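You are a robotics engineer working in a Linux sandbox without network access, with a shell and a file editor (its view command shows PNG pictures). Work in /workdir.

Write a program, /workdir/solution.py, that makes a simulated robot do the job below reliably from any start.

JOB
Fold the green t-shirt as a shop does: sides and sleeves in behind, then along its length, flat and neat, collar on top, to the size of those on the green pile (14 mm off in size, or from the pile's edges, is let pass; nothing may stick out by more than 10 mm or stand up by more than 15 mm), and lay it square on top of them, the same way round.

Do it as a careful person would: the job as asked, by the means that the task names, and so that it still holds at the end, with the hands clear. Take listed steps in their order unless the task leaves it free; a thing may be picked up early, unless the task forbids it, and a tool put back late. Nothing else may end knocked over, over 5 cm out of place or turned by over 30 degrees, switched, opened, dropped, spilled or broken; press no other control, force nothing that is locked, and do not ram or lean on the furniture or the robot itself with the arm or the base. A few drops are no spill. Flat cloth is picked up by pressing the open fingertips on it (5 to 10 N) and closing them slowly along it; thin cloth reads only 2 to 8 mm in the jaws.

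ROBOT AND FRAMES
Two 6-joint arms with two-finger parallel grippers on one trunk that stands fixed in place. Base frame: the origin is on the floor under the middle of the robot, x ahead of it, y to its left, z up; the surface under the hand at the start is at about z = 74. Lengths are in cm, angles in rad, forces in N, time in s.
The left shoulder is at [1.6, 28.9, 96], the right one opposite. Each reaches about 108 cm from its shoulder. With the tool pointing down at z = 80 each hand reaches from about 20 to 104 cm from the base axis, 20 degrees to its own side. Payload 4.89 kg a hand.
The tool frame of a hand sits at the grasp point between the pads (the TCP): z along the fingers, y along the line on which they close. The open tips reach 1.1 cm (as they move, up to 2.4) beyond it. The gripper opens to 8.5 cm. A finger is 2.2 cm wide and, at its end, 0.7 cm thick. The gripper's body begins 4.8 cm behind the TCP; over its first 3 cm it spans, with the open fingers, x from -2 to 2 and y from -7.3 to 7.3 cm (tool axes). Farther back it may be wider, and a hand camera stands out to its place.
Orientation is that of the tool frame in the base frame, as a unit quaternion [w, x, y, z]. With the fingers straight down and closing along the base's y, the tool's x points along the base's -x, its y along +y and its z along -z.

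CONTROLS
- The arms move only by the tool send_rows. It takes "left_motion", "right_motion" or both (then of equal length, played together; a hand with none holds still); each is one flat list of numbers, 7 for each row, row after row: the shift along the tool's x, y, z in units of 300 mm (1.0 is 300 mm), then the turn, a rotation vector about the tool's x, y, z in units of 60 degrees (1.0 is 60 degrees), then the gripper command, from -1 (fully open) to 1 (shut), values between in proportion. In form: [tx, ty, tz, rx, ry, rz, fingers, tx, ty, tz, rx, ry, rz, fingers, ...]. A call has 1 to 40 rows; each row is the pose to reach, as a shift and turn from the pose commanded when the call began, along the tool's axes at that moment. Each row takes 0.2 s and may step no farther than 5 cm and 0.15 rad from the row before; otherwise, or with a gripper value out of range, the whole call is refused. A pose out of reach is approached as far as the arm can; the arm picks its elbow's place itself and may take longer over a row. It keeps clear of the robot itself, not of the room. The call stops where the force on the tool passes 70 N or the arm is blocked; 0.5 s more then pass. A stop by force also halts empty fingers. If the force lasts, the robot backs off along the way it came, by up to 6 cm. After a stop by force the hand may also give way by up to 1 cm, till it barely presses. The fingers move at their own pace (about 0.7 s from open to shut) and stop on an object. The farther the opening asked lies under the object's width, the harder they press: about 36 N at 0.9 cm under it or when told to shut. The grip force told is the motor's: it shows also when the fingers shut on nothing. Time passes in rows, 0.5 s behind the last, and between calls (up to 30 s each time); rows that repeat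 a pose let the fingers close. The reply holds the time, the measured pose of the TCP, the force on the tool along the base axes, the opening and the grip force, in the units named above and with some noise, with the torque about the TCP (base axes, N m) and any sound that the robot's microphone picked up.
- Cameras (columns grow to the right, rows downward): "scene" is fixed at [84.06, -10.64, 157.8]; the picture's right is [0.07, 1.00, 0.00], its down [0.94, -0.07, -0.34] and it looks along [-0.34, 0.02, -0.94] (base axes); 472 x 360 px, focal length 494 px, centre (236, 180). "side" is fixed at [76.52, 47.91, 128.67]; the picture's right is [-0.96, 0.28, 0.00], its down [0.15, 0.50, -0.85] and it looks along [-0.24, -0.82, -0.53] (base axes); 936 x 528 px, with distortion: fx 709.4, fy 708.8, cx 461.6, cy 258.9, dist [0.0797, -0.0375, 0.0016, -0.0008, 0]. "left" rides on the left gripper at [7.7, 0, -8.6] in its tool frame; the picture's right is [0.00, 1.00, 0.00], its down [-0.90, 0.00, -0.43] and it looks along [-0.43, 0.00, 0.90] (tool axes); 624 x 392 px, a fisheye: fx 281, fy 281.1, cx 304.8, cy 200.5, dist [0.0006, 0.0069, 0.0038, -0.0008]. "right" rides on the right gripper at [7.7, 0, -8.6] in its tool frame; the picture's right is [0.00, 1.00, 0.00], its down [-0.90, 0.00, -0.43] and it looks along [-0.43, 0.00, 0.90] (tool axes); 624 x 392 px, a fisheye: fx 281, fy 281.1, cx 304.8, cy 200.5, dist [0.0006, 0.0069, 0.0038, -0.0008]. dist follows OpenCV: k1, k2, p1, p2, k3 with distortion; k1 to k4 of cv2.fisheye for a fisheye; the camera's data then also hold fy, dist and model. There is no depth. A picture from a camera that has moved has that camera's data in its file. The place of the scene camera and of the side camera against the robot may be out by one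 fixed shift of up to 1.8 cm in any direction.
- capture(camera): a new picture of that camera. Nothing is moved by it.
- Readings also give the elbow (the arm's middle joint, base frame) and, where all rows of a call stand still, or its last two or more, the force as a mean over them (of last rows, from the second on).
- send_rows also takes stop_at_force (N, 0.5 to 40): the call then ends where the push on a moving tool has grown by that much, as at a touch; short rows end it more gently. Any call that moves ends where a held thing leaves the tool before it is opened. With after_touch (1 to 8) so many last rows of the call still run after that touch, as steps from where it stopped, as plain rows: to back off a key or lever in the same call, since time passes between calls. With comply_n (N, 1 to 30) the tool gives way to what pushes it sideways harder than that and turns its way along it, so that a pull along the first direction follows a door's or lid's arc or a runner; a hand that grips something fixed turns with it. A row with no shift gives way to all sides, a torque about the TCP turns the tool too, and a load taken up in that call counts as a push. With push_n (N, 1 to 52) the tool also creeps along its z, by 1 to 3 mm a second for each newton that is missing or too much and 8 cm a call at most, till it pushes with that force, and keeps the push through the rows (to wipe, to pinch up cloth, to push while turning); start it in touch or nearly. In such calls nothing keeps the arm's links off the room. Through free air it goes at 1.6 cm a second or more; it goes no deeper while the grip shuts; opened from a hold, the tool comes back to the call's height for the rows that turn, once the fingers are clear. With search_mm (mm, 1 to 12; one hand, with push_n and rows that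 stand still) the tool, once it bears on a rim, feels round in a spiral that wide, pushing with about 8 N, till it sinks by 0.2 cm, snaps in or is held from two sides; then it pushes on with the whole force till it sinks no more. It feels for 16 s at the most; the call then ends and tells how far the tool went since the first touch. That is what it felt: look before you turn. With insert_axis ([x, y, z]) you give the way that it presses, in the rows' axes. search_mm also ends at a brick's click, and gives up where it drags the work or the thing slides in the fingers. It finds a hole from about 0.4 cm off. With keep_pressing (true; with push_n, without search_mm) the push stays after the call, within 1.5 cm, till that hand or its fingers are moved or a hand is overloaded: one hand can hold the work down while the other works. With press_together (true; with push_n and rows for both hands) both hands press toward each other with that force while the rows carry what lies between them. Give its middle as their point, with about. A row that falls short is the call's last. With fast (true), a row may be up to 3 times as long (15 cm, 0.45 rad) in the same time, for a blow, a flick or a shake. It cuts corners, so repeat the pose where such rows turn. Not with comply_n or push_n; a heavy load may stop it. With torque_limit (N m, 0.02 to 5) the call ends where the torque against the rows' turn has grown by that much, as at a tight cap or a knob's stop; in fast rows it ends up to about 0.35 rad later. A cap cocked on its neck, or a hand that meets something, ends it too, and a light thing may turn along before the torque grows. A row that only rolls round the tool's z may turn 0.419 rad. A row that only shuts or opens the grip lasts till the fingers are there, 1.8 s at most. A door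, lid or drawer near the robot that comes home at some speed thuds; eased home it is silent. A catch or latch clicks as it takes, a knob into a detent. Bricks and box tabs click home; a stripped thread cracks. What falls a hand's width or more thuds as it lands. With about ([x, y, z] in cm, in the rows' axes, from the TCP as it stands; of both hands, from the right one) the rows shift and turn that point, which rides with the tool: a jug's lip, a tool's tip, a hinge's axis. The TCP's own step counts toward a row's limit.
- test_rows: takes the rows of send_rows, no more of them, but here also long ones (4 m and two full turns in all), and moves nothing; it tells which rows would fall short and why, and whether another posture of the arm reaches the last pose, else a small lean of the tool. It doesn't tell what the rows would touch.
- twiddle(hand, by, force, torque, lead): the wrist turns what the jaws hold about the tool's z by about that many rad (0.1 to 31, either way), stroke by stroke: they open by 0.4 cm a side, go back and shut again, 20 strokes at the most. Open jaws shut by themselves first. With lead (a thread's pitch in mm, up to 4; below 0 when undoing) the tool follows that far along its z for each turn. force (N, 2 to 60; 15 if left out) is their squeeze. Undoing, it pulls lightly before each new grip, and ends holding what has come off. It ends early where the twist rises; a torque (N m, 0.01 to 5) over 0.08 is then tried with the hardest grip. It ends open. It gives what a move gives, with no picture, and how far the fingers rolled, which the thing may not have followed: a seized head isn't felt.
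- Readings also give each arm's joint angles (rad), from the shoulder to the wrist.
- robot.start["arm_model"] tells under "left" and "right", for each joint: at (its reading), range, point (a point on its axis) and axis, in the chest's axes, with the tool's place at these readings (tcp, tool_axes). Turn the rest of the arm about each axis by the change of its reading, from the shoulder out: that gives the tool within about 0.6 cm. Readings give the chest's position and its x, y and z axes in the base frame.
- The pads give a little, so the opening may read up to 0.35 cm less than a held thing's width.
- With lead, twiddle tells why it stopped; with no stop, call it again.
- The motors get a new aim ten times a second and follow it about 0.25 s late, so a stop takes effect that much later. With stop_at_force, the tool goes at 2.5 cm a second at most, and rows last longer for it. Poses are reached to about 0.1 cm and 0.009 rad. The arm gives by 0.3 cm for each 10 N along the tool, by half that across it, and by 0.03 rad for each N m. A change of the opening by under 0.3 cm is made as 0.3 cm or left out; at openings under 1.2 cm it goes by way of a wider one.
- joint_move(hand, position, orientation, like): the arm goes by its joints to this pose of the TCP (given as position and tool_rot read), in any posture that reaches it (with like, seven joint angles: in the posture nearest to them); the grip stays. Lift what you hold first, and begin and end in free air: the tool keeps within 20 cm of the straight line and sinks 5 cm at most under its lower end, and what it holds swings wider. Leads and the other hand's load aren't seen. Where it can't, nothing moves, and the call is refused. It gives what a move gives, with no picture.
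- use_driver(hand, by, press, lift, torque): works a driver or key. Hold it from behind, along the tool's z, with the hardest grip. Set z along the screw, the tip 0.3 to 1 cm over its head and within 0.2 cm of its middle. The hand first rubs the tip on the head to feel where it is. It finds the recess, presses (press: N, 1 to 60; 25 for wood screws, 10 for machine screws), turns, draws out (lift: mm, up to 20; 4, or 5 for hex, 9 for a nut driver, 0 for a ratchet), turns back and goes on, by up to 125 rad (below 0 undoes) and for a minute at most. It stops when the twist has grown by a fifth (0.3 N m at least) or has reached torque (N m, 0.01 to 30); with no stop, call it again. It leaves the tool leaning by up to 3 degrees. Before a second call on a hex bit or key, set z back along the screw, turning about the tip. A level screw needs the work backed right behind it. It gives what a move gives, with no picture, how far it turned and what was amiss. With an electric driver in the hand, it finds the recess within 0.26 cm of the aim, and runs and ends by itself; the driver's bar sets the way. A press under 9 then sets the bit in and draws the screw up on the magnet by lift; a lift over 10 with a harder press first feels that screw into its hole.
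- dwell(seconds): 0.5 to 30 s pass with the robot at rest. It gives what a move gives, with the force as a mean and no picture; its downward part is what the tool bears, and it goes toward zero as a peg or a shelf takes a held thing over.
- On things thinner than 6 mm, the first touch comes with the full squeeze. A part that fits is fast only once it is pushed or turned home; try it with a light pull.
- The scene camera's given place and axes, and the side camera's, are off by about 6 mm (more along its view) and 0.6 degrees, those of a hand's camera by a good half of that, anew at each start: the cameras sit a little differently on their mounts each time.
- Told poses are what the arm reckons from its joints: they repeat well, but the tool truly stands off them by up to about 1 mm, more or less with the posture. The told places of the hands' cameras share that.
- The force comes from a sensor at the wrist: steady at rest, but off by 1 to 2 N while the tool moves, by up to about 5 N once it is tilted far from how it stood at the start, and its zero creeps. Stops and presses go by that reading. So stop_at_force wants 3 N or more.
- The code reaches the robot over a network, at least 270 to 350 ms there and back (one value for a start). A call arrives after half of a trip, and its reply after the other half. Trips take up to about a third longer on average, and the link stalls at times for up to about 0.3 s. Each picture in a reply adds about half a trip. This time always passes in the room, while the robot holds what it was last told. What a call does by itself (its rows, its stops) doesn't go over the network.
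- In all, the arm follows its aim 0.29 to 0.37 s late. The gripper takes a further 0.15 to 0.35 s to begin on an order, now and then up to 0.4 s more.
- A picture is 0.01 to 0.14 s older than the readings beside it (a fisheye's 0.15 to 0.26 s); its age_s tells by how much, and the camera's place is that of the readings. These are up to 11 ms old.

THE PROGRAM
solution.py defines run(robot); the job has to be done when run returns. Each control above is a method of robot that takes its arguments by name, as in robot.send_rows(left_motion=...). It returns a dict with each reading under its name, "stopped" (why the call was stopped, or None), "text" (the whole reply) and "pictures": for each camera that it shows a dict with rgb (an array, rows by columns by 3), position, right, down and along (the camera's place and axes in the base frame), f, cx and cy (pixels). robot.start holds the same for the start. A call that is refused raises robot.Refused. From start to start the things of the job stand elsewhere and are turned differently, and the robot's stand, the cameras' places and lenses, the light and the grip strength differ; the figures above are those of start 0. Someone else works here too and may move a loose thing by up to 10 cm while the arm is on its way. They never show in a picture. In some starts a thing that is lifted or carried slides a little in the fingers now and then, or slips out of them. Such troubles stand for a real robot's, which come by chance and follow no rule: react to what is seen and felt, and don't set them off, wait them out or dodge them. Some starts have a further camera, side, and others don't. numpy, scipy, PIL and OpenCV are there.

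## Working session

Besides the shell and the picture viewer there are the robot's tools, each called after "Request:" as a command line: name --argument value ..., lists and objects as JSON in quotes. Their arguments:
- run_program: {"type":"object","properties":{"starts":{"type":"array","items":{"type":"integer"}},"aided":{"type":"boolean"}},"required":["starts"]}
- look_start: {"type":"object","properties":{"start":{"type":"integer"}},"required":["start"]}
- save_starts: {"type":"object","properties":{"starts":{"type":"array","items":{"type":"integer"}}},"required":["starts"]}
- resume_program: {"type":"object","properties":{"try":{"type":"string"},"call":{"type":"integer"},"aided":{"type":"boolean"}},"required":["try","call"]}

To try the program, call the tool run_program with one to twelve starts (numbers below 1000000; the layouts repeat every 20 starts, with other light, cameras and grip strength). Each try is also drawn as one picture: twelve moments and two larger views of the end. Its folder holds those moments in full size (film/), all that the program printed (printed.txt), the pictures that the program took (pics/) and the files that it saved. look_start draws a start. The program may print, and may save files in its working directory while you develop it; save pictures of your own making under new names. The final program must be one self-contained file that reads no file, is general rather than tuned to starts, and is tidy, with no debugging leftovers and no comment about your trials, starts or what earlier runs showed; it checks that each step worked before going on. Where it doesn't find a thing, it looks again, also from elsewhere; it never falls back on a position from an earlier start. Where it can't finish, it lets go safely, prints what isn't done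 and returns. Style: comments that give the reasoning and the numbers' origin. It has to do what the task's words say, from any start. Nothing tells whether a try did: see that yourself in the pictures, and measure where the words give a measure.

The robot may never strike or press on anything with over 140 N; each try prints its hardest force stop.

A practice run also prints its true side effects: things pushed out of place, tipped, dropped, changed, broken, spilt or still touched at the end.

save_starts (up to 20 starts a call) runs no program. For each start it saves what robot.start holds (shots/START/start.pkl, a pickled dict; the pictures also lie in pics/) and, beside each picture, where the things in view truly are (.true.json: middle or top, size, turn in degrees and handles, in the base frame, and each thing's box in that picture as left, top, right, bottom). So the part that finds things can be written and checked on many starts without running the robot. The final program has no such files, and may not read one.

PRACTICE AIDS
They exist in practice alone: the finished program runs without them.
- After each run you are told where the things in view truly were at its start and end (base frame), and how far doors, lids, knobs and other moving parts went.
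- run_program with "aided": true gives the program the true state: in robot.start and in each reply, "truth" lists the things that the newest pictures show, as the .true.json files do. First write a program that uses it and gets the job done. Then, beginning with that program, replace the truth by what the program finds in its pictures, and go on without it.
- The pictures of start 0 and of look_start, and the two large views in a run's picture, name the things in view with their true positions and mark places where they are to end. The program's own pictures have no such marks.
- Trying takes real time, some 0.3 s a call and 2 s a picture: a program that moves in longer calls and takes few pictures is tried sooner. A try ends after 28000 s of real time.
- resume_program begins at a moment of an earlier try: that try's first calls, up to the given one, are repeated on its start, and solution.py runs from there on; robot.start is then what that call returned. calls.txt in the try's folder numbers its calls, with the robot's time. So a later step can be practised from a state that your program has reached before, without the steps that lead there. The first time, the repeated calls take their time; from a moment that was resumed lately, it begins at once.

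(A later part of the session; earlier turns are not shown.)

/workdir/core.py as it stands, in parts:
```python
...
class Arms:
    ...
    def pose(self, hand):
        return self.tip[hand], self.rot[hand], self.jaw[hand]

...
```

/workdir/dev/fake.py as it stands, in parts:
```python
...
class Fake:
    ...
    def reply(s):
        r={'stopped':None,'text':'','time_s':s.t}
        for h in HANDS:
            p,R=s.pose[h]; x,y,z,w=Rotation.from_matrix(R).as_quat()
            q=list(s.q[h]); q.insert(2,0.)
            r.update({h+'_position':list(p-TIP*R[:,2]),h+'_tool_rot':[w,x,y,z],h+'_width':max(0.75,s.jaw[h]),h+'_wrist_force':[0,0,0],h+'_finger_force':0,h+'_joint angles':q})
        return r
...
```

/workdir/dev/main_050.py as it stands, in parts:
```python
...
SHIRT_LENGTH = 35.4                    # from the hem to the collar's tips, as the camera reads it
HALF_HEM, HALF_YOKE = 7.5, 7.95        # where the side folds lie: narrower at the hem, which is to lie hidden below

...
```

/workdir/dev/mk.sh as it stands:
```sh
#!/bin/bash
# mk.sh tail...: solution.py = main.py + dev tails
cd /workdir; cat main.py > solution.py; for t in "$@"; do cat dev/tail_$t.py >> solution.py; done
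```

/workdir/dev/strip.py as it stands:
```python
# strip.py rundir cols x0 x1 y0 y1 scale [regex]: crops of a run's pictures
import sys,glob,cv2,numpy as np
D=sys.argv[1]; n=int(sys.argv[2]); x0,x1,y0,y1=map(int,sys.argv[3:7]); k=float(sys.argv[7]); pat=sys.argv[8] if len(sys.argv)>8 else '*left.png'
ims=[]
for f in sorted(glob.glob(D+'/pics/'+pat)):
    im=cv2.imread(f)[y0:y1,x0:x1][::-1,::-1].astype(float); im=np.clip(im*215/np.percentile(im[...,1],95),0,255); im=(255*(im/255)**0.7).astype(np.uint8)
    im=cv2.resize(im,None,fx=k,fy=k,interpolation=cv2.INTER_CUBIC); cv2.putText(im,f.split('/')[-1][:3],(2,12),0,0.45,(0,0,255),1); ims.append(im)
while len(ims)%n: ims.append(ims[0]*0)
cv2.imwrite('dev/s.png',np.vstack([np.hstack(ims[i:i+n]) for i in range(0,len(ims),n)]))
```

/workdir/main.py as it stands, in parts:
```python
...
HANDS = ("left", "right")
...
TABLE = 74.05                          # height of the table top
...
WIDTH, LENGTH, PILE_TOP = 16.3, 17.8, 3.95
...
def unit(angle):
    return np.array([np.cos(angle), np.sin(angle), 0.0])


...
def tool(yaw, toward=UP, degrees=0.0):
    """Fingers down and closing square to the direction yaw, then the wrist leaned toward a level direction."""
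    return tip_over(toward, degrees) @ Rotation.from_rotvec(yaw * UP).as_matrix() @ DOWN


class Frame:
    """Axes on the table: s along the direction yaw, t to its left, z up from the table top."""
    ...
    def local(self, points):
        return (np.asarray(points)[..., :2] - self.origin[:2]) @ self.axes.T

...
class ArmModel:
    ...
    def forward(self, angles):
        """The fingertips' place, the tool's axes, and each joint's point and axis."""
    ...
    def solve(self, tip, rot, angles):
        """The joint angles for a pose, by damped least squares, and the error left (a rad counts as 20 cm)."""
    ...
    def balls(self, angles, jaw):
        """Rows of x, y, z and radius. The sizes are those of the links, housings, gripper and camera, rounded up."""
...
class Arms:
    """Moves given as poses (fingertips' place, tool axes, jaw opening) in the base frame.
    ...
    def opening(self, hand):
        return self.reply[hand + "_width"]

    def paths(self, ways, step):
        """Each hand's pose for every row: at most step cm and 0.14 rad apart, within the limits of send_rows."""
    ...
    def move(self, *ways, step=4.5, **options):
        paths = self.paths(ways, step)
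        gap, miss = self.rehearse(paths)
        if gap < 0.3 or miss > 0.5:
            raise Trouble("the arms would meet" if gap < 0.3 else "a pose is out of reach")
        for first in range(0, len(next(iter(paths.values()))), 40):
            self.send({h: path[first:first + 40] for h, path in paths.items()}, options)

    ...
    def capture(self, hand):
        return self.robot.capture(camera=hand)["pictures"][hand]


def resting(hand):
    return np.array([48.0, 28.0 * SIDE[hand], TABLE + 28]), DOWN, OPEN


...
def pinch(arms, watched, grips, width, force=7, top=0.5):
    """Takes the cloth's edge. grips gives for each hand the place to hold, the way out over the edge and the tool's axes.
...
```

Request:
run_program --starts '[60,83,72,87,79,76,68,77,74]' --aided true

```text
start 60: the program ran to its end; ended at 277 s after 145 calls; force stops 0; side effects: none; picture: runs/056_start60/film.png
truly, at the start (base frame, cm): green t-shirt middle [75.6, -7.5, 74.2], its own corners (two of the hem, then the upper outer ends) [[56.2, 4.4, 74.2], [58.6, -22.4, 74.4], [86.1, -27.5, 74.3], [82.5, 14.1, 74.3]], the middle of its top edge [91.6, -6.1, 74.2], 100% lying open; folded green t-shirt middle [72.5, -46.5, 77.0], turned -114.0 degrees; folded green t-shirt middle [72.2, -46.4, 75.0], turned -117.0 degrees; duster middle [71.2, 28.1, 75.8], its own corners [[68.7, 39.2, 74.5], [70.5, 29.6, 74.1], [80.1, 19.6, 74.8], [65.1, 30.9, 74.3]], 25% lying open
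truly, at the end (base frame, cm): green t-shirt middle [72.3, -45.1, 79.3], its own corners (two of the hem, then the upper outer ends) [[80.1, -46.1, 79.0], [77.6, -51.6, 78.2], [75.7, -41.9, 79.5], [73.4, -49.9, 79.4]], the middle of its top edge [79.1, -48.9, 78.5], 26% lying open; duster middle [71.2, 28.1, 75.8], its own corners [[68.7, 39.2, 74.5], [70.5, 29.6, 74.1], [80.1, 19.6, 74.8], [65.1, 30.9, 74.3]], 25% lying open; folded green t-shirt middle [72.5, -46.5, 77.0], turned -114.0 degrees; folded green t-shirt middle [72.2, -46.4, 75.0], turned -117.0 degrees
NECK 3.0
  camera [-0.09, -0.14, -0.66] [0.11, 0.01, 0.33] 1836 0.2
  shirt (57.45, -9.04, 4.9 deg) 0 0.98 35.36
  shirt (72.19, -0.58, 179.8 deg) 0 0.97 35.25
  shirt (72.48, -1.07, 179.2 deg) 1 0.96 35.32
  shirt (72.71, -0.69, 179.0 deg) 2 0.96 35.34
  strip -0.03 [7.75, 7.78, 7.68, 7.71] [7.51, 7.85, 7.83, 7.8]
    top 3.85  packet (64.99, -0.59, -1.4 deg) 15.1 17.26 0.22
    top 2.75  pile (72.55, -46.39, -24.4 deg) 0.13
    top 2.75  packet (64.93, -0.49, -0.2 deg) 15.69 17.74 0.47
  held 0.82
  held 0.74
    top 7.85  packet (72.50, -46.30, -22.2 deg) 15.04 17.11 -0.25
    top 7.45  packet (72.64, -46.26, -21.6 deg) 15.14 17.16 0.17
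    top 7.05  packet (72.76, -46.02, -22.5 deg) 15.88 17.58 0.26

start 83: the program ran to its end; ended at 308 s after 158 calls; force stops 0; side effects: none; picture: runs/056_start83/film.png
truly, at the start (base frame, cm): green t-shirt middle [67.7, 3.4, 74.2], its own corners (two of the hem, then the upper outer ends) [[49.3, 16.6, 74.2], [49.6, -10.3, 74.4], [76.7, -17.4, 74.3], [76.2, 24.4, 74.3]], the middle of its top edge [83.7, 3.6, 74.2], 100% lying open; folded green t-shirt middle [45.8, -27.3, 77.0], turned -73.0 degrees; duster middle [61.2, 38.0, 75.8], its own corners [[58.7, 49.2, 74.5], [60.5, 39.5, 74.1], [70.2, 29.5, 74.8], [55.1, 40.9, 74.3]], 25% lying open; folded green t-shirt middle [45.4, -26.5, 75.0], turned -75.0 degrees
truly, at the end (base frame, cm): green t-shirt middle [44.4, -27.3, 79.2], its own corners (two of the hem, then the upper outer ends) [[49.7, -22.8, 79.6], [50.7, -24.9, 78.7], [45.0, -22.5, 79.7], [49.4, -30.2, 79.3]], the middle of its top edge [51.8, -25.0, 78.2], 27% lying open; folded green t-shirt middle [45.8, -27.3, 77.0], turned -73.0 degrees; folded green t-shirt middle [45.4, -26.5, 75.0], turned -75.0 degrees; duster middle [61.2, 38.0, 75.8], its own corners [[58.7, 49.2, 74.5], [60.5, 39.5, 74.1], [70.2, 29.5, 74.8], [55.1, 40.9, 74.3]], 25% lying open
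NECK 3.0
  camera [0.26, -0.32, 0.31] [-0.33, -0.11, 0.2] 2043 0.22
  shirt (49.48, 3.17, 0.7 deg) 0 0.98 35.41
  shirt (72.12, 7.58, -179.3 deg) 0 0.97 35.26
  shirt (72.31, 6.93, 180.0 deg) 1 0.96 35.44
  shirt (72.65, 7.33, -179.8 deg) 2 0.96 35.49
  strip -0.01 [7.7, 7.79, 7.77, 7.62] [7.56, 7.96, 7.73, 7.63]
    top 3.35  packet (65.72, 7.26, -0.5 deg) 15.06 18.07 0.14
    top 2.45  pile (45.90, -27.20, 17.5 deg) 0.15
    top 2.45  packet (65.62, 7.31, -0.0 deg) 15.6 18.6 0.3
    top 2.55  pile (45.90, -27.23, 17.4 deg) 0.14
    top 2.55  packet (63.89, 0.68, -0.5 deg) 15.62 18.52 0.23
  held 0.68
  held 0.6
    top 7.85  packet (45.58, -27.42, 20.8 deg) 14.98 17.67 -0.68
    top 7.25  packet (45.76, -27.30, 21.5 deg) 15.02 17.99 -1.0
    top 6.95  packet (45.43, -27.26, 21.4 deg) 15.11 18.2 0.1

start 72: the program ran to its end; ended at 293 s after 145 calls; force stops 0; side effects: none; picture: runs/056_start72/film.png
truly, at the start (base frame, cm): green t-shirt middle [63.3, -2.5, 74.2], its own corners (two of the hem, then the upper outer ends) [[45.4, 11.4, 74.2], [44.8, -15.6, 74.4], [71.5, -23.6, 74.3], [72.5, 18.2, 74.3]], the middle of its top edge [79.3, -2.9, 74.2], 100% lying open; folded green t-shirt middle [55.4, -39.1, 77.0], turned -112.0 degrees; duster middle [61.2, 38.0, 75.8], its own corners [[58.7, 49.2, 74.5], [60.5, 39.5, 74.1], [70.2, 29.5, 74.8], [55.1, 40.9, 74.3]], 25% lying open; folded green t-shirt middle [55.1, -39.1, 75.0], turned -115.0 degrees
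truly, at the end (base frame, cm): green t-shirt middle [54.6, -36.2, 79.2], its own corners (two of the hem, then the upper outer ends) [[62.7, -36.6, 79.3], [55.2, -37.1, 78.4], [57.3, -32.7, 79.6], [55.5, -41.1, 79.6]], the middle of its top edge [62.2, -40.3, 78.4], 27% lying open; folded green t-shirt middle [55.4, -39.1, 77.0], turned -112.0 degrees; folded green t-shirt middle [55.1, -39.1, 75.0], turned -115.0 degrees; duster middle [61.2, 38.0, 75.8], its own corners [[58.7, 49.2, 74.5], [60.5, 39.5, 74.1], [70.2, 29.5, 74.8], [55.1, 40.9, 74.3]], 25% lying open
NECK 4.2
  camera [-0.32, 0.16, -0.16] [-0.16, -0.66, 0.13] 1961 0.22
  shirt (44.93, -2.23, -1.1 deg) 0 0.98 35.28
  shirt (71.96, 0.07, -180.0 deg) 0 0.97 35.13
  shirt (72.06, -0.67, 179.3 deg) 1 0.97 35.26
  shirt (72.38, -0.31, 179.3 deg) 2 0.96 35.32
  strip -0.1 [7.73, 7.83, 7.81, 7.54] [7.65, 7.92, 7.82, 7.84]
    top 3.55  packet (64.84, -0.28, -0.2 deg) 15.21 17.43 0.28
    top 2.55  pile (55.39, -39.03, -22.1 deg) 0.13
    top 2.55  packet (64.72, -0.15, 0.4 deg) 15.76 17.65 0.36
  held 0.32
  held 0.32
    top 7.55  packet (55.04, -38.20, -21.9 deg) 16.05 17.17 0.15
    top 7.55  packet (55.09, -38.18, -21.8 deg) 16.11 17.27 -0.02
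    top 6.95  packet (55.14, -37.73, -21.6 deg) 17.14 17.52 0.0

start 87: the program ran to its end; ended at 287 s after 144 calls; force stops 0; side effects: none; picture: runs/056_start87/film.png
truly, at the start (base frame, cm): green t-shirt middle [69.1, 1.4, 74.2], its own corners (two of the hem, then the upper outer ends) [[52.8, 17.2, 74.2], [49.3, -9.5, 74.4], [75.0, -20.4, 74.3], [80.5, 21.0, 74.3]], the middle of its top edge [85.0, -0.7, 74.2], 100% lying open; folded green t-shirt middle [64.3, -40.4, 77.0], turned -63.0 degrees; folded green t-shirt middle [63.7, -39.8, 75.0], turned -66.0 degrees; duster middle [61.2, 38.0, 75.8], its own corners [[58.7, 49.2, 74.5], [60.5, 39.5, 74.1], [70.2, 29.5, 74.8], [55.1, 40.9, 74.3]], 25% lying open
truly, at the end (base frame, cm): green t-shirt middle [64.3, -39.2, 79.3], its own corners (two of the hem, then the upper outer ends) [[68.8, -34.4, 78.3], [71.2, -39.5, 79.2], [63.1, -34.4, 79.1], [67.5, -40.8, 79.0]], the middle of its top edge [71.3, -36.3, 78.9], 27% lying open; duster middle [61.2, 38.0, 75.8], its own corners [[58.7, 49.2, 74.5], [60.5, 39.5, 74.1], [70.2, 29.5, 74.8], [55.1, 40.9, 74.3]], 25% lying open; folded green t-shirt middle [64.3, -40.4, 77.0], turned -63.0 degrees; folded green t-shirt middle [63.8, -39.8, 75.0], turned -66.0 degrees
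NECK 4.2
  camera [-0.17, -0.21, 0.35] [0.53, -0.25, 0.32] 2034 0.21
  shirt (51.04, 3.71, -7.4 deg) 0 0.98 35.48
  shirt (72.13, -0.05, 179.7 deg) 0 0.97 35.29
  shirt (72.36, -0.70, 178.9 deg) 1 0.97 35.53
  shirt (72.65, -0.36, 178.9 deg) 2 0.96 35.46
  strip -0.25 [7.61, 7.77, 7.69, 7.47] [7.52, 7.86, 7.82, 7.91]
    top 3.65  packet (65.08, -0.27, -1.1 deg) 14.94 17.5 0.66
    top 2.55  pile (64.29, -40.32, 26.9 deg) 0.14
    top 2.55  packet (65.09, -0.15, -0.6 deg) 15.45 18.18 0.41
  held 0.32
  held 0.32
    top 7.65  packet (63.73, -40.21, 14.6 deg) 15.65 17.26 -0.2
    top 7.25  packet (64.49, -39.66, -70.4 deg) 17.22 15.94 -0.43
    top 7.15  packet (64.45, -39.48, -70.5 deg) 17.35 16.36 -0.51

start 79: the program ran to its end; ended at 311 s after 156 calls; force stops 0; side effects: none; picture: runs/056_start79/film.png
truly, at the start (base frame, cm): green t-shirt middle [60.4, -5.7, 74.2], its own corners (two of the hem, then the upper outer ends) [[41.7, 7.2, 74.2], [42.6, -19.7, 74.4], [69.8, -26.3, 74.3], [68.5, 15.5, 74.3]], the middle of its top edge [76.4, -5.2, 74.2], 100% lying open; folded green t-shirt middle [45.5, -32.8, 77.0], turned -91.0 degrees; folded green t-shirt middle [45.1, -32.7, 75.0], turned -94.0 degrees; duster middle [61.2, 33.1, 75.8], its own corners [[58.7, 44.2, 74.5], [60.5, 34.6, 74.1], [70.1, 24.6, 74.8], [55.1, 35.9, 74.3]], 25% lying open
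truly, at the end (base frame, cm): green t-shirt middle [44.6, -30.8, 79.1], its own corners (two of the hem, then the upper outer ends) [[52.1, -27.9, 78.8], [46.6, -35.2, 78.5], [46.4, -26.4, 79.6], [47.9, -35.2, 79.7]], the middle of its top edge [53.3, -31.0, 78.2], 28% lying open; folded green t-shirt middle [45.5, -32.8, 77.0], turned -91.0 degrees; folded green t-shirt middle [45.1, -32.7, 75.0], turned -94.0 degrees; duster middle [61.2, 33.1, 75.8], its own corners [[58.7, 44.2, 74.5], [60.5, 34.6, 74.1], [70.1, 24.6, 74.8], [55.1, 35.9, 74.3]], 25% lying open
NECK 3.0
  camera [0.09, -0.0, 0.33] [-0.12, -0.29, 0.09] 1989 0.22
  shirt (42.11, -6.48, 1.9 deg) 0 0.98 35.26
  shirt (72.11, 0.86, 179.4 deg) 0 0.97 35.23
  shirt (72.19, 0.26, 178.8 deg) 1 0.97 35.27
  shirt (72.60, 0.50, 179.0 deg) 2 0.95 35.32
  strip -0.08 [7.58, 7.74, 7.76, 7.53] [7.55, 7.77, 7.75, 7.72]
    top 5.25  packet (64.55, 0.54, -0.7 deg) 14.93 16.11 -1.08
    top 4.25  packet (65.04, 0.59, -0.4 deg) 14.96 16.52 -1.24
    top 4.25  packet (65.34, 0.59, 0.1 deg) 14.91 16.9 -0.59
    top 3.65  pile (45.52, -32.82, -1.3 deg) 0.13
    top 3.65  packet (65.35, 0.57, 0.8 deg) 15.29 17.41 -0.6
  held 0.76
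  held 0.71
    top 8.05  packet (45.04, -32.33, -2.1 deg) 15.71 16.94 0.2
    top 7.95  packet (45.18, -32.36, -2.2 deg) 15.8 17.21 -0.0
    top 6.95  packet (45.18, -31.79, -2.7 deg) 16.96 17.63 0.38

start 76: the program ran to its end; ended at 287 s after 144 calls; force stops 0; side effects: none; picture: runs/056_start76/film.png
truly, at the start (base frame, cm): green t-shirt middle [66.2, -11.4, 74.2], its own corners (two of the hem, then the upper outer ends) [[48.2, 2.4, 74.2], [47.7, -24.5, 74.4], [74.5, -32.5, 74.3], [75.3, 9.3, 74.3]], the middle of its top edge [82.2, -11.7, 74.2], 100% lying open; duster middle [61.2, 28.1, 75.8], its own corners [[58.7, 39.2, 74.5], [60.5, 29.6, 74.1], [70.1, 19.6, 74.8], [55.1, 30.9, 74.3]], 25% lying open; folded green t-shirt middle [46.9, -41.6, 77.0], turned -72.0 degrees; folded green t-shirt middle [46.5, -40.9, 75.0], turned -75.0 degrees
truly, at the end (base frame, cm): green t-shirt middle [46.5, -41.3, 79.1], its own corners (two of the hem, then the upper outer ends) [[52.3, -36.2, 79.0], [54.1, -41.0, 78.7], [46.4, -36.4, 79.5], [50.9, -43.8, 79.7]], the middle of its top edge [55.4, -38.8, 78.1], 28% lying open; folded green t-shirt middle [46.9, -41.6, 77.0], turned -72.0 degrees; duster middle [61.2, 28.1, 75.8], its own corners [[58.7, 39.2, 74.5], [60.5, 29.6, 74.1], [70.1, 19.6, 74.8], [55.1, 30.9, 74.3]], 25% lying open; folded green t-shirt middle [46.5, -40.9, 75.0], turned -75.0 degrees
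NECK 3.0
  camera [0.27, 0.12, 0.13] [0.68, -0.18, 0.23] 2012 0.21
  shirt (47.87, -11.06, -1.2 deg) 0 0.98 35.4
  shirt (72.17, -1.28, 179.8 deg) 0 0.97 35.24
  shirt (72.32, -2.04, 179.0 deg) 1 0.97 35.42
  shirt (72.79, -1.90, 178.2 deg) 2 0.96 35.43
  strip -0.14 [7.71, 7.84, 7.75, 7.51] [7.56, 7.92, 7.9, 7.88]
    top 3.65  packet (65.03, -1.71, -1.4 deg) 15.05 17.41 0.41
    top 2.65  pile (46.74, -41.59, 18.0 deg) 0.13
    top 2.65  packet (64.90, -1.58, -0.9 deg) 15.62 17.65 0.37
  held 0.6
  held 0.48
    top 8.05  packet (46.36, -41.71, 23.7 deg) 15.54 16.71 0.95
    top 7.25  packet (47.37, -41.33, 22.3 deg) 15.52 17.59 0.9
    top 6.65  packet (47.23, -41.18, 22.2 deg) 15.77 17.86 0.87

start 68: the program ran to its end; ended at 294 s after 144 calls; force stops 0; side effects: none; picture: runs/056_start68/film.png
truly, at the start (base frame, cm): green t-shirt middle [65.2, 2.0, 74.2], its own corners (two of the hem, then the upper outer ends) [[47.4, 16.1, 74.2], [46.5, -10.8, 74.4], [73.2, -19.2, 74.3], [74.7, 22.5, 74.3]], the middle of its top edge [81.2, 1.4, 74.2], 100% lying open; folded green t-shirt middle [70.0, -33.9, 77.0], turned -58.0 degrees; folded green t-shirt middle [69.4, -33.8, 75.0], turned -61.0 degrees; duster middle [61.2, 38.0, 75.8], its own corners [[58.7, 49.2, 74.5], [60.5, 39.5, 74.1], [70.2, 29.5, 74.8], [55.1, 40.9, 74.3]], 25% lying open
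truly, at the end (base frame, cm): green t-shirt middle [68.1, -32.4, 79.0], its own corners (two of the hem, then the upper outer ends) [[73.0, -26.6, 79.2], [76.1, -32.0, 78.9], [68.3, -27.9, 79.6], [73.2, -34.3, 79.6]], the middle of its top edge [74.7, -28.5, 78.2], 28% lying open; duster middle [61.2, 38.0, 75.8], its own corners [[58.7, 49.2, 74.5], [60.5, 39.5, 74.1], [70.2, 29.5, 74.8], [55.1, 40.9, 74.3]], 25% lying open; folded green t-shirt middle [70.0, -34.0, 77.0], turned -58.0 degrees; folded green t-shirt middle [69.4, -33.8, 75.0], turned -61.0 degrees
NECK 3.6
  camera [0.26, -0.23, 0.49] [0.55, -0.19, -0.02] 1990 0.22
  shirt (46.94, 2.58, -1.9 deg) 0 0.98 35.4
  shirt (72.27, 0.14, -180.0 deg) 0 0.96 35.06
  shirt (72.27, -0.50, 179.3 deg) 1 0.97 35.17
  shirt (72.70, -0.21, 179.7 deg) 2 0.97 35.26
  strip 0.04 [7.64, 7.82, 7.87, 8.04] [7.61, 7.81, 7.89, 7.84]
    top 3.45  packet (65.32, -0.29, 0.5 deg) 15.13 17.61 0.46
    top 2.45  pile (69.98, -33.84, 32.1 deg) 0.13
    top 2.45  packet (65.19, -0.16, 1.2 deg) 15.57 18.17 0.58
  held 0.56
  held 0.48
    top 7.15  packet (69.29, -33.60, 27.7 deg) 15.76 17.22 0.13
    top 6.95  packet (69.50, -33.41, 28.7 deg) 15.89 17.49 0.02
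    top 6.55  packet (69.15, -32.99, 30.3 deg) 17.38 18.12 0.53

start 77: the program ran to its end; ended at 285 s after 144 calls; force stops 0; side effects: none; picture: runs/056_start77/film.png
truly, at the start (base frame, cm): green t-shirt middle [63.4, -4.8, 74.2], its own corners (two of the hem, then the upper outer ends) [[44.6, 7.9, 74.2], [45.7, -19.0, 74.4], [73.0, -25.3, 74.3], [71.3, 16.4, 74.3]], the middle of its top edge [79.4, -4.1, 74.2], 100% lying open; folded green t-shirt middle [54.5, -29.8, 77.0], turned -60.0 degrees; duster middle [66.2, 33.0, 75.8], its own corners [[63.7, 44.2, 74.5], [65.5, 34.5, 74.1], [75.1, 24.5, 74.8], [60.1, 35.9, 74.3]], 25% lying open; folded green t-shirt middle [54.0, -29.5, 75.0], turned -63.0 degrees
truly, at the end (base frame, cm): green t-shirt middle [52.6, -28.8, 79.1], its own corners (two of the hem, then the upper outer ends) [[56.9, -23.5, 79.0], [60.0, -28.6, 79.2], [52.9, -24.0, 79.5], [58.3, -30.4, 79.7]], the middle of its top edge [59.9, -24.7, 78.2], 29% lying open; folded green t-shirt middle [54.6, -29.8, 77.0], turned -60.0 degrees; folded green t-shirt middle [54.0, -29.5, 75.0], turned -62.0 degrees; duster middle [66.2, 33.0, 75.8], its own corners [[63.7, 44.2, 74.5], [65.5, 34.5, 74.1], [75.1, 24.5, 74.8], [60.1, 35.9, 74.3]], 25% lying open
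NECK 3.0
  camera [0.09, -0.21, 0.37] [-0.07, -0.17, 0.06] 2014 0.21
  shirt (45.10, -5.67, 2.5 deg) 0 0.98 35.29
  shirt (71.96, 1.03, -178.9 deg) 0 0.97 35.22
  shirt (72.04, 0.48, -179.6 deg) 1 0.97 35.31
  shirt (72.48, 0.72, -179.5 deg) 2 0.96 35.3
  strip -0.01 [7.65, 7.83, 7.87, 7.8] [7.48, 7.8, 7.88, 7.83]
    top 3.35  packet (65.37, 0.53, 1.5 deg) 15.01 17.87 0.38
    top 2.55  pile (54.50, -29.77, 30.2 deg) 0.14
    top 2.55  packet (65.38, 0.58, 2.2 deg) 15.55 18.42 0.4
  held 0.59
  held 0.56
    top 7.45  packet (53.78, -29.75, 29.9 deg) 15.53 17.72 0.39
    top 6.95  packet (54.02, -29.62, 30.1 deg) 15.51 18.16 0.38
    top 6.65  packet (53.76, -29.20, 30.2 deg) 16.82 18.46 0.38

start 74: the program ran to its end; ended at 280 s after 144 calls; force stops 0; side effects: none; picture: runs/056_start74/film.png
truly, at the start (base frame, cm): green t-shirt middle [68.0, 3.3, 74.2], its own corners (two of the hem, then the upper outer ends) [[49.3, 16.2, 74.2], [50.2, -10.7, 74.4], [77.4, -17.3, 74.3], [76.1, 24.4, 74.3]], the middle of its top edge [84.0, 3.8, 74.2], 100% lying open; folded green t-shirt middle [71.2, -33.3, 77.0], turned -111.0 degrees; folded green t-shirt middle [70.9, -33.3, 75.0], turned -114.0 degrees; duster middle [61.2, 38.0, 75.8], its own corners [[58.7, 49.2, 74.5], [60.5, 39.5, 74.1], [70.2, 29.5, 74.8], [55.1, 40.9, 74.3]], 25% lying open
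truly, at the end (base frame, cm): green t-shirt middle [73.4, -32.6, 79.2], its own corners (two of the hem, then the upper outer ends) [[79.8, -32.8, 79.5], [77.9, -36.3, 78.6], [76.9, -29.6, 79.6], [74.7, -37.6, 79.0]], the middle of its top edge [80.7, -35.3, 76.4], 26% lying open; duster middle [61.2, 38.0, 75.8], its own corners [[58.7, 49.2, 74.5], [60.5, 39.5, 74.1], [70.2, 29.5, 74.8], [55.1, 40.9, 74.3]], 25% lying open; folded green t-shirt middle [71.2, -33.3, 77.0], turned -111.0 degrees; folded green t-shirt middle [70.9, -33.3, 75.0], turned -114.0 degrees
NECK 3.6
  camera [-0.23, -0.09, 0.13] [0.39, -0.16, -0.33] 2044 0.21
  shirt (49.63, 2.61, 1.9 deg) 0 0.98 35.36
  shirt (72.18, -0.03, -179.5 deg) 0 0.97 35.26
  shirt (72.37, -0.71, 179.6 deg) 1 0.97 35.38
  shirt (72.73, -0.40, 179.9 deg) 2 0.96 35.5
  strip -0.14 [7.65, 7.78, 7.79, 7.42] [7.6, 7.85, 7.71, 7.71]
    top 3.25  packet (65.51, -0.39, 1.6 deg) 15.21 17.76 0.31
    top 2.45  pile (71.15, -33.20, -21.0 deg) 0.13
    top 2.45  packet (65.33, -0.37, 2.1 deg) 15.71 18.39 0.4
  held 0.7
  held 0.66
    top 7.85  packet (70.80, -32.82, -22.4 deg) 15.29 17.25 -0.12
    top 7.45  packet (72.04, -33.27, 161.6 deg) 15.29 18.05 0.41
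    top 7.15  packet (72.14, -32.93, 160.5 deg) 16.14 18.08 0.44
```

```bash
cd /workdir; python3 dev/fin.py 056 400 3
```

```text
60 s -8.8 8.8 t 8.9 -7.5
68 s -9.4 9.2 t 10.0 -7.5
72 s -9.6 8.0 t 9.9 -7.5
74 s -8.4 10.7 t 8.9 -7.4
76 s -8.6 9.5 t 8.4 -7.8
77 s -9.6 9.0 t 9.6 -7.5
79 s -9.2 8.7 t 9.5 -7.6
83 s -9.6 8.9 t 8.2 -7.9
87 s -8.3 10.0 t 9.4 -7.5
```

View /workdir/dev/s.png

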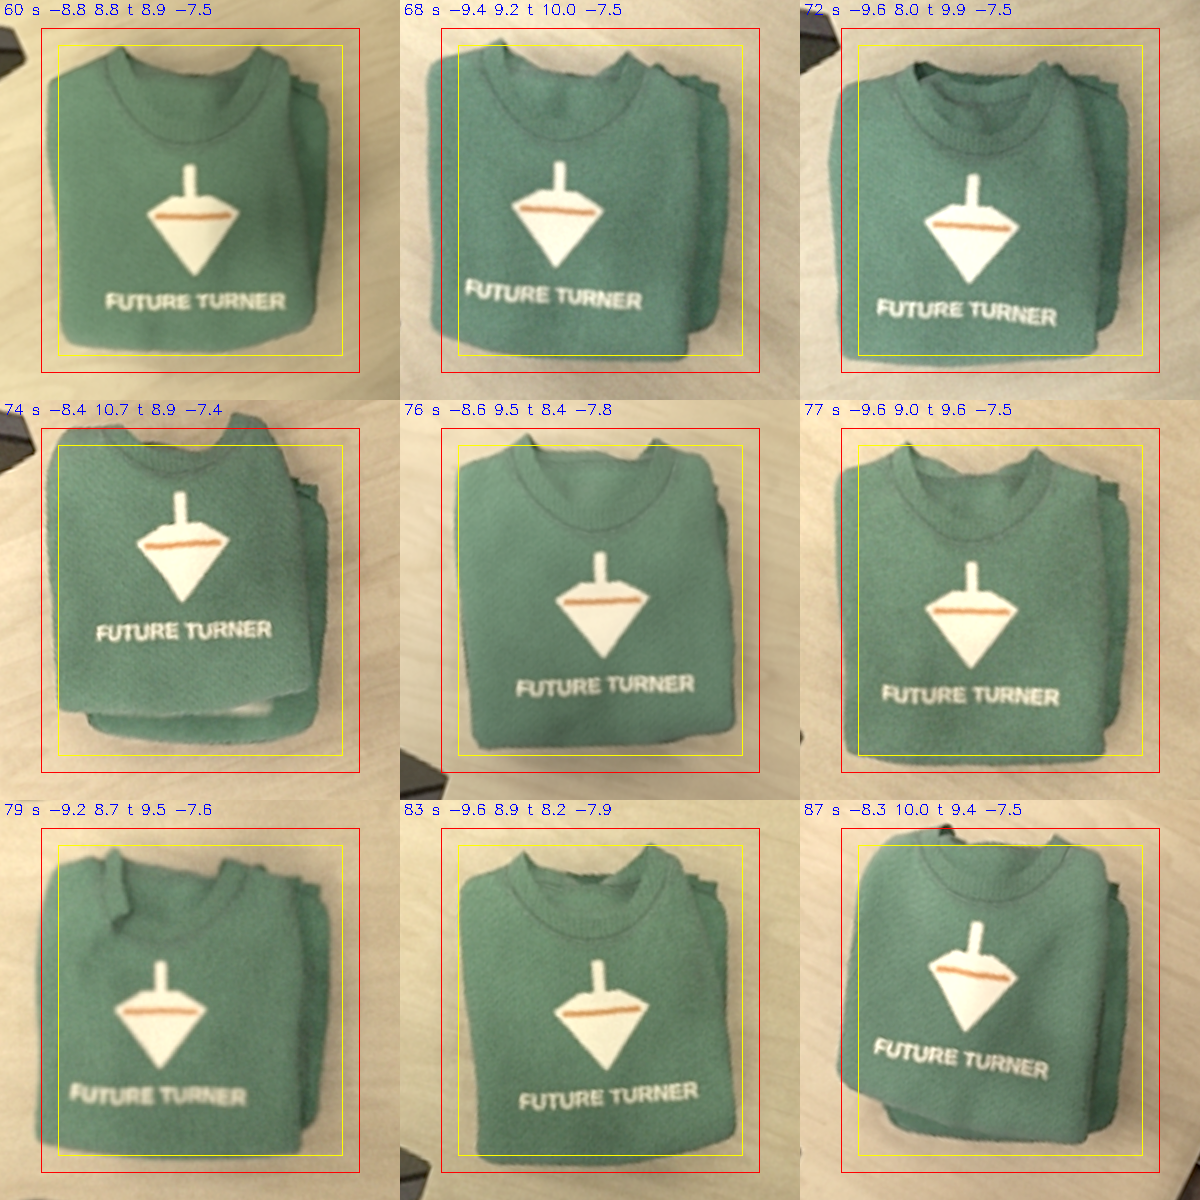

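```bash
cd /workdir && cp main.py dev/main_056.py && cp dev/main_050.py main.py && sed -i 's/HALF_HEM, HALF_YOKE = 7.5, 7.95 /HALF_HEM, HALF_YOKE = 7.6, 8.1  /' main.py && cat > dev/tail_e.py <<'EOF'

def slab2(arms, tag, cam="left"):
    r = arms.robot.capture(camera=cam)
    out = {}
    for t in r.get("truth", []):
        if t["name"].startswith("folded"): out[round(t["centre"][2])] = (np.round(PILE.local(t["centre"]), 1).tolist(), t.get("yaw"))
        if t["name"] == "green t-shirt": out["c"] = np.round(np.c_[PILE.local(np.array(t["own_corners"])), np.array(t["own_corners"])[:, 2] - TABLE], 1).tolist()
    print(tag, out.get(77), arms.opening("right"), out.get("c"), flush=True)
PILE = Frame(45.51, -32.74, np.radians(-1.2))
PACK = Frame(46.24, -9.84, np.radians(-1.6))
def run(robot):
    arms = Arms(robot)
    arms.camera_error["right"] = np.r_[-0.11, -0.02, 0.49, np.radians([-0.07, -0.52, -0.28])]
    S, DEEP = 1.0, 4.9
    def at(t, z, lean, jaw=0.0):
        return {"right": (PILE(S, t, z), tool(PILE.yaw, PILE.across, lean), jaw)}
    hold, out = DEEP - 15.21 / 2, -PACK.across
    pinch(arms, [], {"right": (PACK(S, hold), out, tool(PACK.yaw, out, 9))}, DEEP + 1.3, force=6, top=0.7)
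    t, end = PILE.local(arms.pose["right"][0])[1], hold - 0.35
    yaw = -2.6; R = tool(yaw, -unit(yaw), 48)
    arms.move({"left": (np.array([72, 20, TABLE + 28]), tool(yaw / 2), 8.5)}, {"left": (np.array([70, 0, TABLE + 18]), R, 8.5)}, {"left": (PILE(18, 18, 8), R, 8.5)})
    slab2(arms, "start")
    arms.move(at(t - 1.5, 4, 0), at(t - 4, 7.5, 0), step=1.5)
    for w in [(11.5, 10.5, 0), (9.5, 13, 0), (7.5, 14.8, 3), (5.5, 15, 6), (3.5, 14.4, 9), (1.5, 13.2, 12), (-0.5, 11.3, 18), (end + 0.6, PILE_TOP + 4, 26), (end, PILE_TOP + 1.5, 28)]:
        arms.move(at(*w), step=1.5)
        slab2(arms, np.round(w, 1))
    arms.move({**at(end - 1, PILE_TOP + 2.2, 28, 4), "rows": 4}, {**at(end - 1, PILE_TOP + 2.2, 28, 4), "rows": 2},
              at(end - 2.5, PILE_TOP + 6, 28, 4), at(end + 2, PILE_TOP + 14, 28, 4), step=2.5)
    slab2(arms, "end")
EOF
dev/mk.sh truth x e
```

```text
(no output)
```

Request:
resume_program --try "runs/050_start59" --call 105 --aided true

```text
start 59: the program ran to its end; ended at 263 s after 29 calls; force stops 0; side effects: none; picture: runs/057_start59/film.png
truly, at the start (base frame, cm): green t-shirt middle [60.4, -5.7, 74.2], its own corners (two of the hem, then the upper outer ends) [[41.7, 7.2, 74.2], [42.6, -19.7, 74.4], [69.8, -26.3, 74.3], [68.5, 15.5, 74.3]], the middle of its top edge [76.4, -5.2, 74.2], 100% lying open; folded green t-shirt middle [45.4, -32.8, 77.0], turned -91.0 degrees; folded green t-shirt middle [45.1, -32.7, 75.0], turned -94.0 degrees; duster middle [61.2, 33.0, 75.8], its own corners [[58.7, 44.2, 74.5], [60.5, 34.5, 74.1], [70.1, 24.5, 74.8], [55.1, 35.9, 74.3]], 25% lying open
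truly, at the end (base frame, cm): green t-shirt middle [45.1, -32.5, 79.1], its own corners (two of the hem, then the upper outer ends) [[53.5, -23.2, 78.6], [52.4, -36.2, 78.9], [47.0, -28.2, 79.0], [47.8, -37.1, 79.2]], the middle of its top edge [53.3, -34.1, 78.6], 31% lying open; folded green t-shirt middle [45.4, -32.8, 77.0], turned -91.0 degrees; folded green t-shirt middle [45.1, -32.7, 75.0], turned -94.0 degrees
start ([-0.1, -0.1], -91.0) 0.95 [[6.8, 25.7, 0.9], [7.2, 20.7, 1.0], [1.3, 28.1, 1.5], [2.7, 20.1, 0.7]]
[11.5 10.5  0. ] ([-0.1, -0.1], -91.0) 0.91 [[6.8, 12.3, 3.5], [6.8, 11.8, 9.4], [1.3, 14.3, 2.5], [2.3, 11.7, 10.2]]
[ 9.5 13.   0. ] ([-0.1, -0.1], -91.0) 0.91 [[7.3, 10.9, 1.5], [6.8, 9.9, 11.9], [1.2, 11.7, 4.7], [2.3, 9.7, 12.8]]
[ 7.5 14.8  3. ] ([-0.1, -0.1], -91.0) 0.91 [[7.4, 11.2, 1.2], [6.8, 7.9, 13.7], [1.3, 9.6, 6.5], [2.3, 7.7, 14.5]]
[ 5.5 15.   6. ] ([-0.1, -0.1], -91.0) 0.87 [[7.5, 10.6, 1.5], [6.9, 5.9, 13.8], [1.3, 8.1, 6.8], [2.4, 5.7, 14.7]]
[ 3.5 14.4  9. ] ([-0.1, -0.1], -91.0) 0.87 [[7.5, 10.4, 1.9], [6.8, 3.9, 13.2], [1.2, 7.1, 6.5], [2.3, 3.7, 14.2]]
[ 1.5 13.2 12. ] ([-0.1, -0.1], -91.0) 0.87 [[7.4, 10.5, 2.2], [6.8, 2.0, 12.0], [1.3, 6.3, 6.0], [2.4, 1.6, 12.9]]
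[-0.5 11.3 18. ] ([-0.1, -0.1], -91.0) 0.87 [[7.7, 9.9, 3.4], [6.8, -0.0, 10.0], [1.3, 5.4, 5.4], [2.3, -0.4, 11.0]]
[-2.5  8.  26. ] ([-0.1, -0.1], -91.0) 0.84 [[7.8, 9.7, 4.5], [6.8, -2.0, 6.8], [1.4, 4.6, 5.0], [2.3, -2.5, 7.5]]
[-3.1  5.4 28. ] ([-0.1, -0.1], -91.0) 0.84 [[7.8, 9.7, 4.5], [7.0, -3.0, 5.0], [1.4, 4.5, 5.0], [2.4, -3.0, 5.2]]
end ([-0.1, -0.1], -91.0) 3.99 [[7.8, 9.7, 4.5], [7.0, -3.3, 4.9], [1.4, 4.6, 5.0], [2.4, -4.3, 5.2]]
```

```bash
cd /workdir && python3 dev/strip.py runs/057_start59 3 160 430 150 340 1.6
```

```text
(no output)
```

View /workdir/dev/s.png

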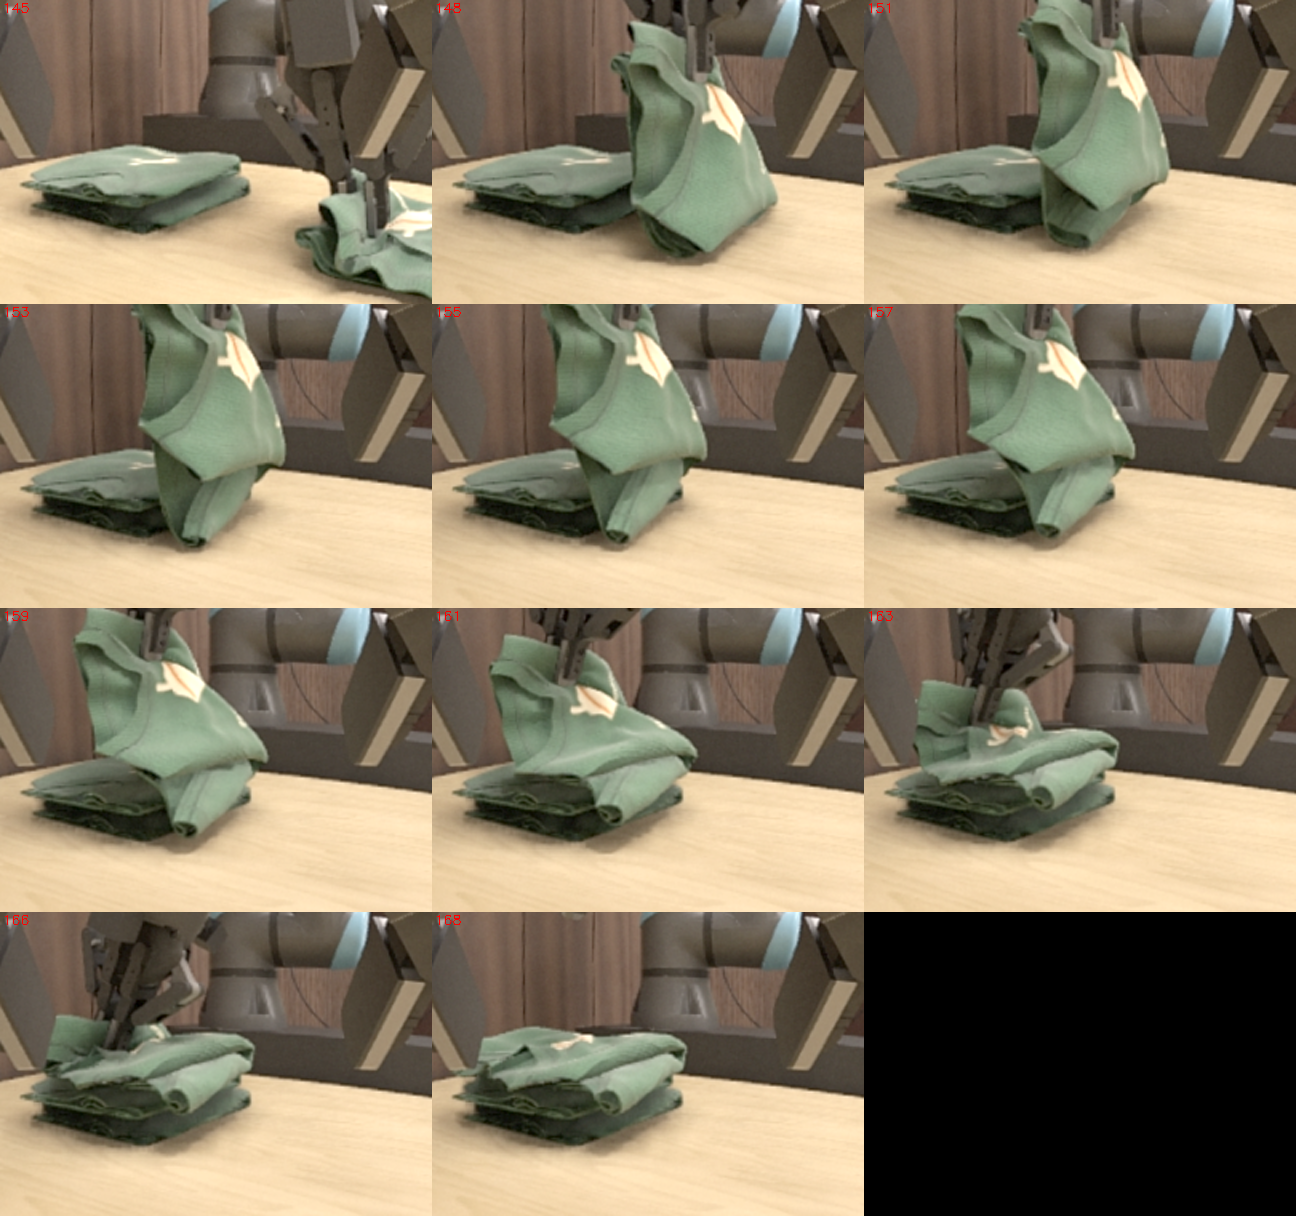

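```bash
cd /workdir && cat > dev/t9.py <<'EOF'
import sys,pickle,json,glob; sys.path.insert(0,'.')
from main import *
def setup(L):
    class R: start=pickle.load(open(f'shots/{L}/start.pkl','rb'))
    A=sum((json.load(open(f))['things'] for f in glob.glob(f'shots/{L}/pics/*.true.json')),[])
    T=max((t for t in A if t['name'].startswith('folded')),key=lambda t:t['centre'][2]); P=Frame(*T['centre'][:2],np.radians(T['yaw']+90))
    return Arms(R),P
def go(arms,ways):
    worst=0; gap=99
    for w in ways:
        ps=arms.paths([w],4.5); arms.reply=dict(arms.reply)
        for h in ps:
            m=arms.models[h]; ang=np.array(arms.reply[h+"_joint angles"]); a=ang[m.moving]
            for tip,rot,j in ps[h]: a,e=m.solve(tip,rot,a)
            ang[m.moving]=a; arms.reply[h+"_joint angles"]=ang; arms.pose[h]=w[h]
    return e
def state(arms):
    B={};E=0;el={}
    for h in HANDS:
        m=arms.models[h]; a=np.array(arms.reply[h+"_joint angles"])[m.moving]; B[h]=m.balls(a,arms.pose[h][2]); t,r,pts,_=m.forward(a)
        E=max(E,np.linalg.norm(t-arms.pose[h][0])+20*Rotation.from_matrix(r@arms.pose[h][1].T).magnitude()); el[h]=a[2]
    a,b=B.values(); big=a[a[:,3]>2]; far=b[b[:,0]>25]
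    return (cdist(a[:,:3],b[:,:3])-a[:,3:]-b[:,3]).min(),E,el['left'],(big[:,2]-big[:,3]).min()-TABLE,(far[:,1]-far[:,3]).min()
if __name__=='__main__':
  for L in range(20):
    out=[]
    for (tl,lean,az,tr,zr,lr) in ((5.5,45,0,-1.5,11.5,15),(5.5,65,0,-4,6,27),(5.5,55,30,-1.5,11.5,15),(9,45,0,2,11.5,10),(9,50,30,2,11.5,10)):
        arms,P=setup(L); d=unit(P.yaw+np.pi/2+np.radians(az))
        go(arms,[{'left':resting('left'),'right':resting('right')},{'left':(P(0,28,3),tool(P.yaw,P.across,15),0),'right':(P(0,18,3),tool(P.yaw,P.across,-15),0)},
          {'left':(P(0.35,tl,5.5),tool(P.yaw,d,lean),0),'right':(P(0.35,tr,zr),tool(P.yaw,P.across,lr),0)}])
        g,e,el,zb,ym=state(arms); out.append('g%4.1f %s z%4.1f'%(g,'el%.2f'%el if e<0.3 else 'X%5.1f'%e,zb))
    print('%2d'%L,' | '.join(out))
EOF
python3 dev/t9.py
```

```text
 0 g30.0 X 55.6 z-21.1 | g25.6 X 43.8 z-21.1 | g13.1 X 18.3 z-6.1 | g28.9 X 51.6 z-19.8 | g 4.6 X  1.7 z 5.7
 1 g 0.8 el1.07 z 7.0 | g 2.5 el1.10 z 2.7 | g 3.7 el1.20 z 5.6 | g 1.8 el1.20 z 7.0 | g 3.6 el1.31 z 6.5
 2 g 0.8 el1.62 z 7.0 | g 2.5 el1.65 z 1.8 | g 3.7 el1.54 z 5.6 | g 1.8 el1.74 z 7.0 | g 3.6 el1.65 z 6.5
 3 g 0.8 el1.90 z 7.0 | g 2.5 el1.92 z 2.2 | g 3.7 el1.90 z 5.6 | g 1.8 el2.01 z 7.0 | g 3.6 el2.00 z 6.5
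 4 g 0.8 el1.12 z 7.0 | g 2.5 el1.17 z 3.2 | g 3.7 el1.45 z 5.6 | g 1.8 el1.16 z 7.0 | g 3.6 el1.48 z 6.5
 5 g 0.8 el1.16 z 7.0 | g 2.5 el1.20 z 2.2 | g 3.7 el1.23 z 5.6 | g 1.8 el1.30 z 7.0 | g 3.6 el1.35 z 6.5
 6 g 0.8 el1.63 z 7.0 | g 2.5 el1.66 z 1.8 | g 3.7 el1.54 z 5.6 | g 1.8 el1.75 z 7.0 | g 3.6 el1.66 z 6.5
 7 g 0.8 el1.14 z 7.0 | g 2.5 el1.19 z 1.9 | g 3.7 el1.12 z 5.6 | g 1.8 el1.29 z 7.0 | g 3.6 el1.26 z 6.5
 8 g 0.8 el1.22 z 7.0 | g 2.5 el1.27 z 1.9 | g 3.7 el1.20 z 5.6 | g 1.8 el1.36 z 7.0 | g 3.6 el1.33 z 6.5
 9 g 0.8 el1.32 z 7.0 | g 2.5 el1.36 z 1.8 | g 3.7 el1.25 z 5.6 | g 1.8 el1.46 z 7.0 | g 3.6 el1.38 z 6.5
10 g 0.8 el1.10 z 7.0 | g 2.5 el1.12 z 3.2 | g 3.7 el1.28 z 5.6 | g 1.8 el1.22 z 7.0 | g 3.6 el1.37 z 6.5
11 g 0.8 el1.36 z 7.0 | g 2.5 el1.38 z 2.6 | g 3.7 el1.45 z 5.6 | g 1.8 el1.47 z 7.0 | g 3.6 el1.55 z 6.5
12 g 0.8 el0.97 z 7.0 | g 2.5 el1.03 z 3.2 | g 3.7 el1.28 z 5.6 | g 1.8 el1.04 z 7.0 | g 3.6 el1.34 z 6.5
13 g 0.8 el1.54 z 7.0 | g 2.5 el1.55 z 3.1 | g 3.7 el1.64 z 5.6 | g 1.8 el1.64 z 7.0 | g 3.6 el1.73 z 6.5
14 g 0.8 el0.39 z 7.0 | g 2.5 el0.50 z 3.2 | g 3.7 el0.97 z 5.6 | g 1.8 el0.49 z 7.0 | g 3.6 el1.02 z 6.5
15 g 0.8 el1.58 z 7.0 | g 2.5 el1.61 z 1.9 | g 3.7 el1.53 z 5.6 | g 1.8 el1.70 z 7.0 | g 3.6 el1.64 z 6.5
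16 g 0.8 el1.47 z 7.0 | g 2.5 el1.50 z 1.9 | g 3.7 el1.45 z 5.6 | g 1.8 el1.59 z 7.0 | g 3.6 el1.56 z 6.5
17 g 0.8 el1.70 z 7.0 | g 2.5 el1.73 z 1.9 | g 3.7 el1.65 z 5.6 | g 1.8 el1.82 z 7.0 | g 3.6 el1.76 z 6.5
18 g 0.8 el1.31 z 7.0 | g 2.5 el1.34 z 3.2 | g 3.7 el1.50 z 5.6 | g 1.8 el1.40 z 7.0 | g 3.6 el1.57 z 6.5
19 g 0.8 el1.67 z 7.0 | g 2.5 el1.69 z 3.2 | g 3.7 el1.78 z 5.6 | g 1.8 el1.77 z 7.0 | g 3.6 el1.86 z 6.5
```

```bash
cd /workdir && cp dev/t9.py dev/feas.py && python3 - <<'EOF'
import cv2,glob,numpy as np
ims=[]
for L in (9,10,11,12,13,15,17,18,19,0):
    for cam in ('scene','side'):
        f=glob.glob(f'shots/{L}/pics/*{cam}.png')
        if f:
            im=cv2.resize(cv2.imread(f[0]),(240,160)); cv2.putText(im,f'{L} {cam}',(2,14),0,0.5,(0,0,255),1); ims.append(im)
while len(ims)%5: ims.append(ims[0]*0)
cv2.imwrite('dev/s.png',np.vstack([np.hstack(ims[i:i+5]) for i in range(0,len(ims),5)]))
EOF
ls runs/050_start5*/pics | grep -E "^runs|side"
```

```text
runs/050_start50/pics:
000_side.json
000_side.png
runs/050_start51/pics:
000_side.json
000_side.png
runs/050_start52/pics:
000_side.json
000_side.png
runs/050_start53/pics:
000_side.json
000_side.png
runs/050_start55/pics:
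000_side.json
000_side.png
runs/050_start57/pics:
000_side.json
000_side.png
runs/050_start58/pics:
000_side.json
000_side.png
runs/050_start59/pics:
000_side.json
000_side.png
```

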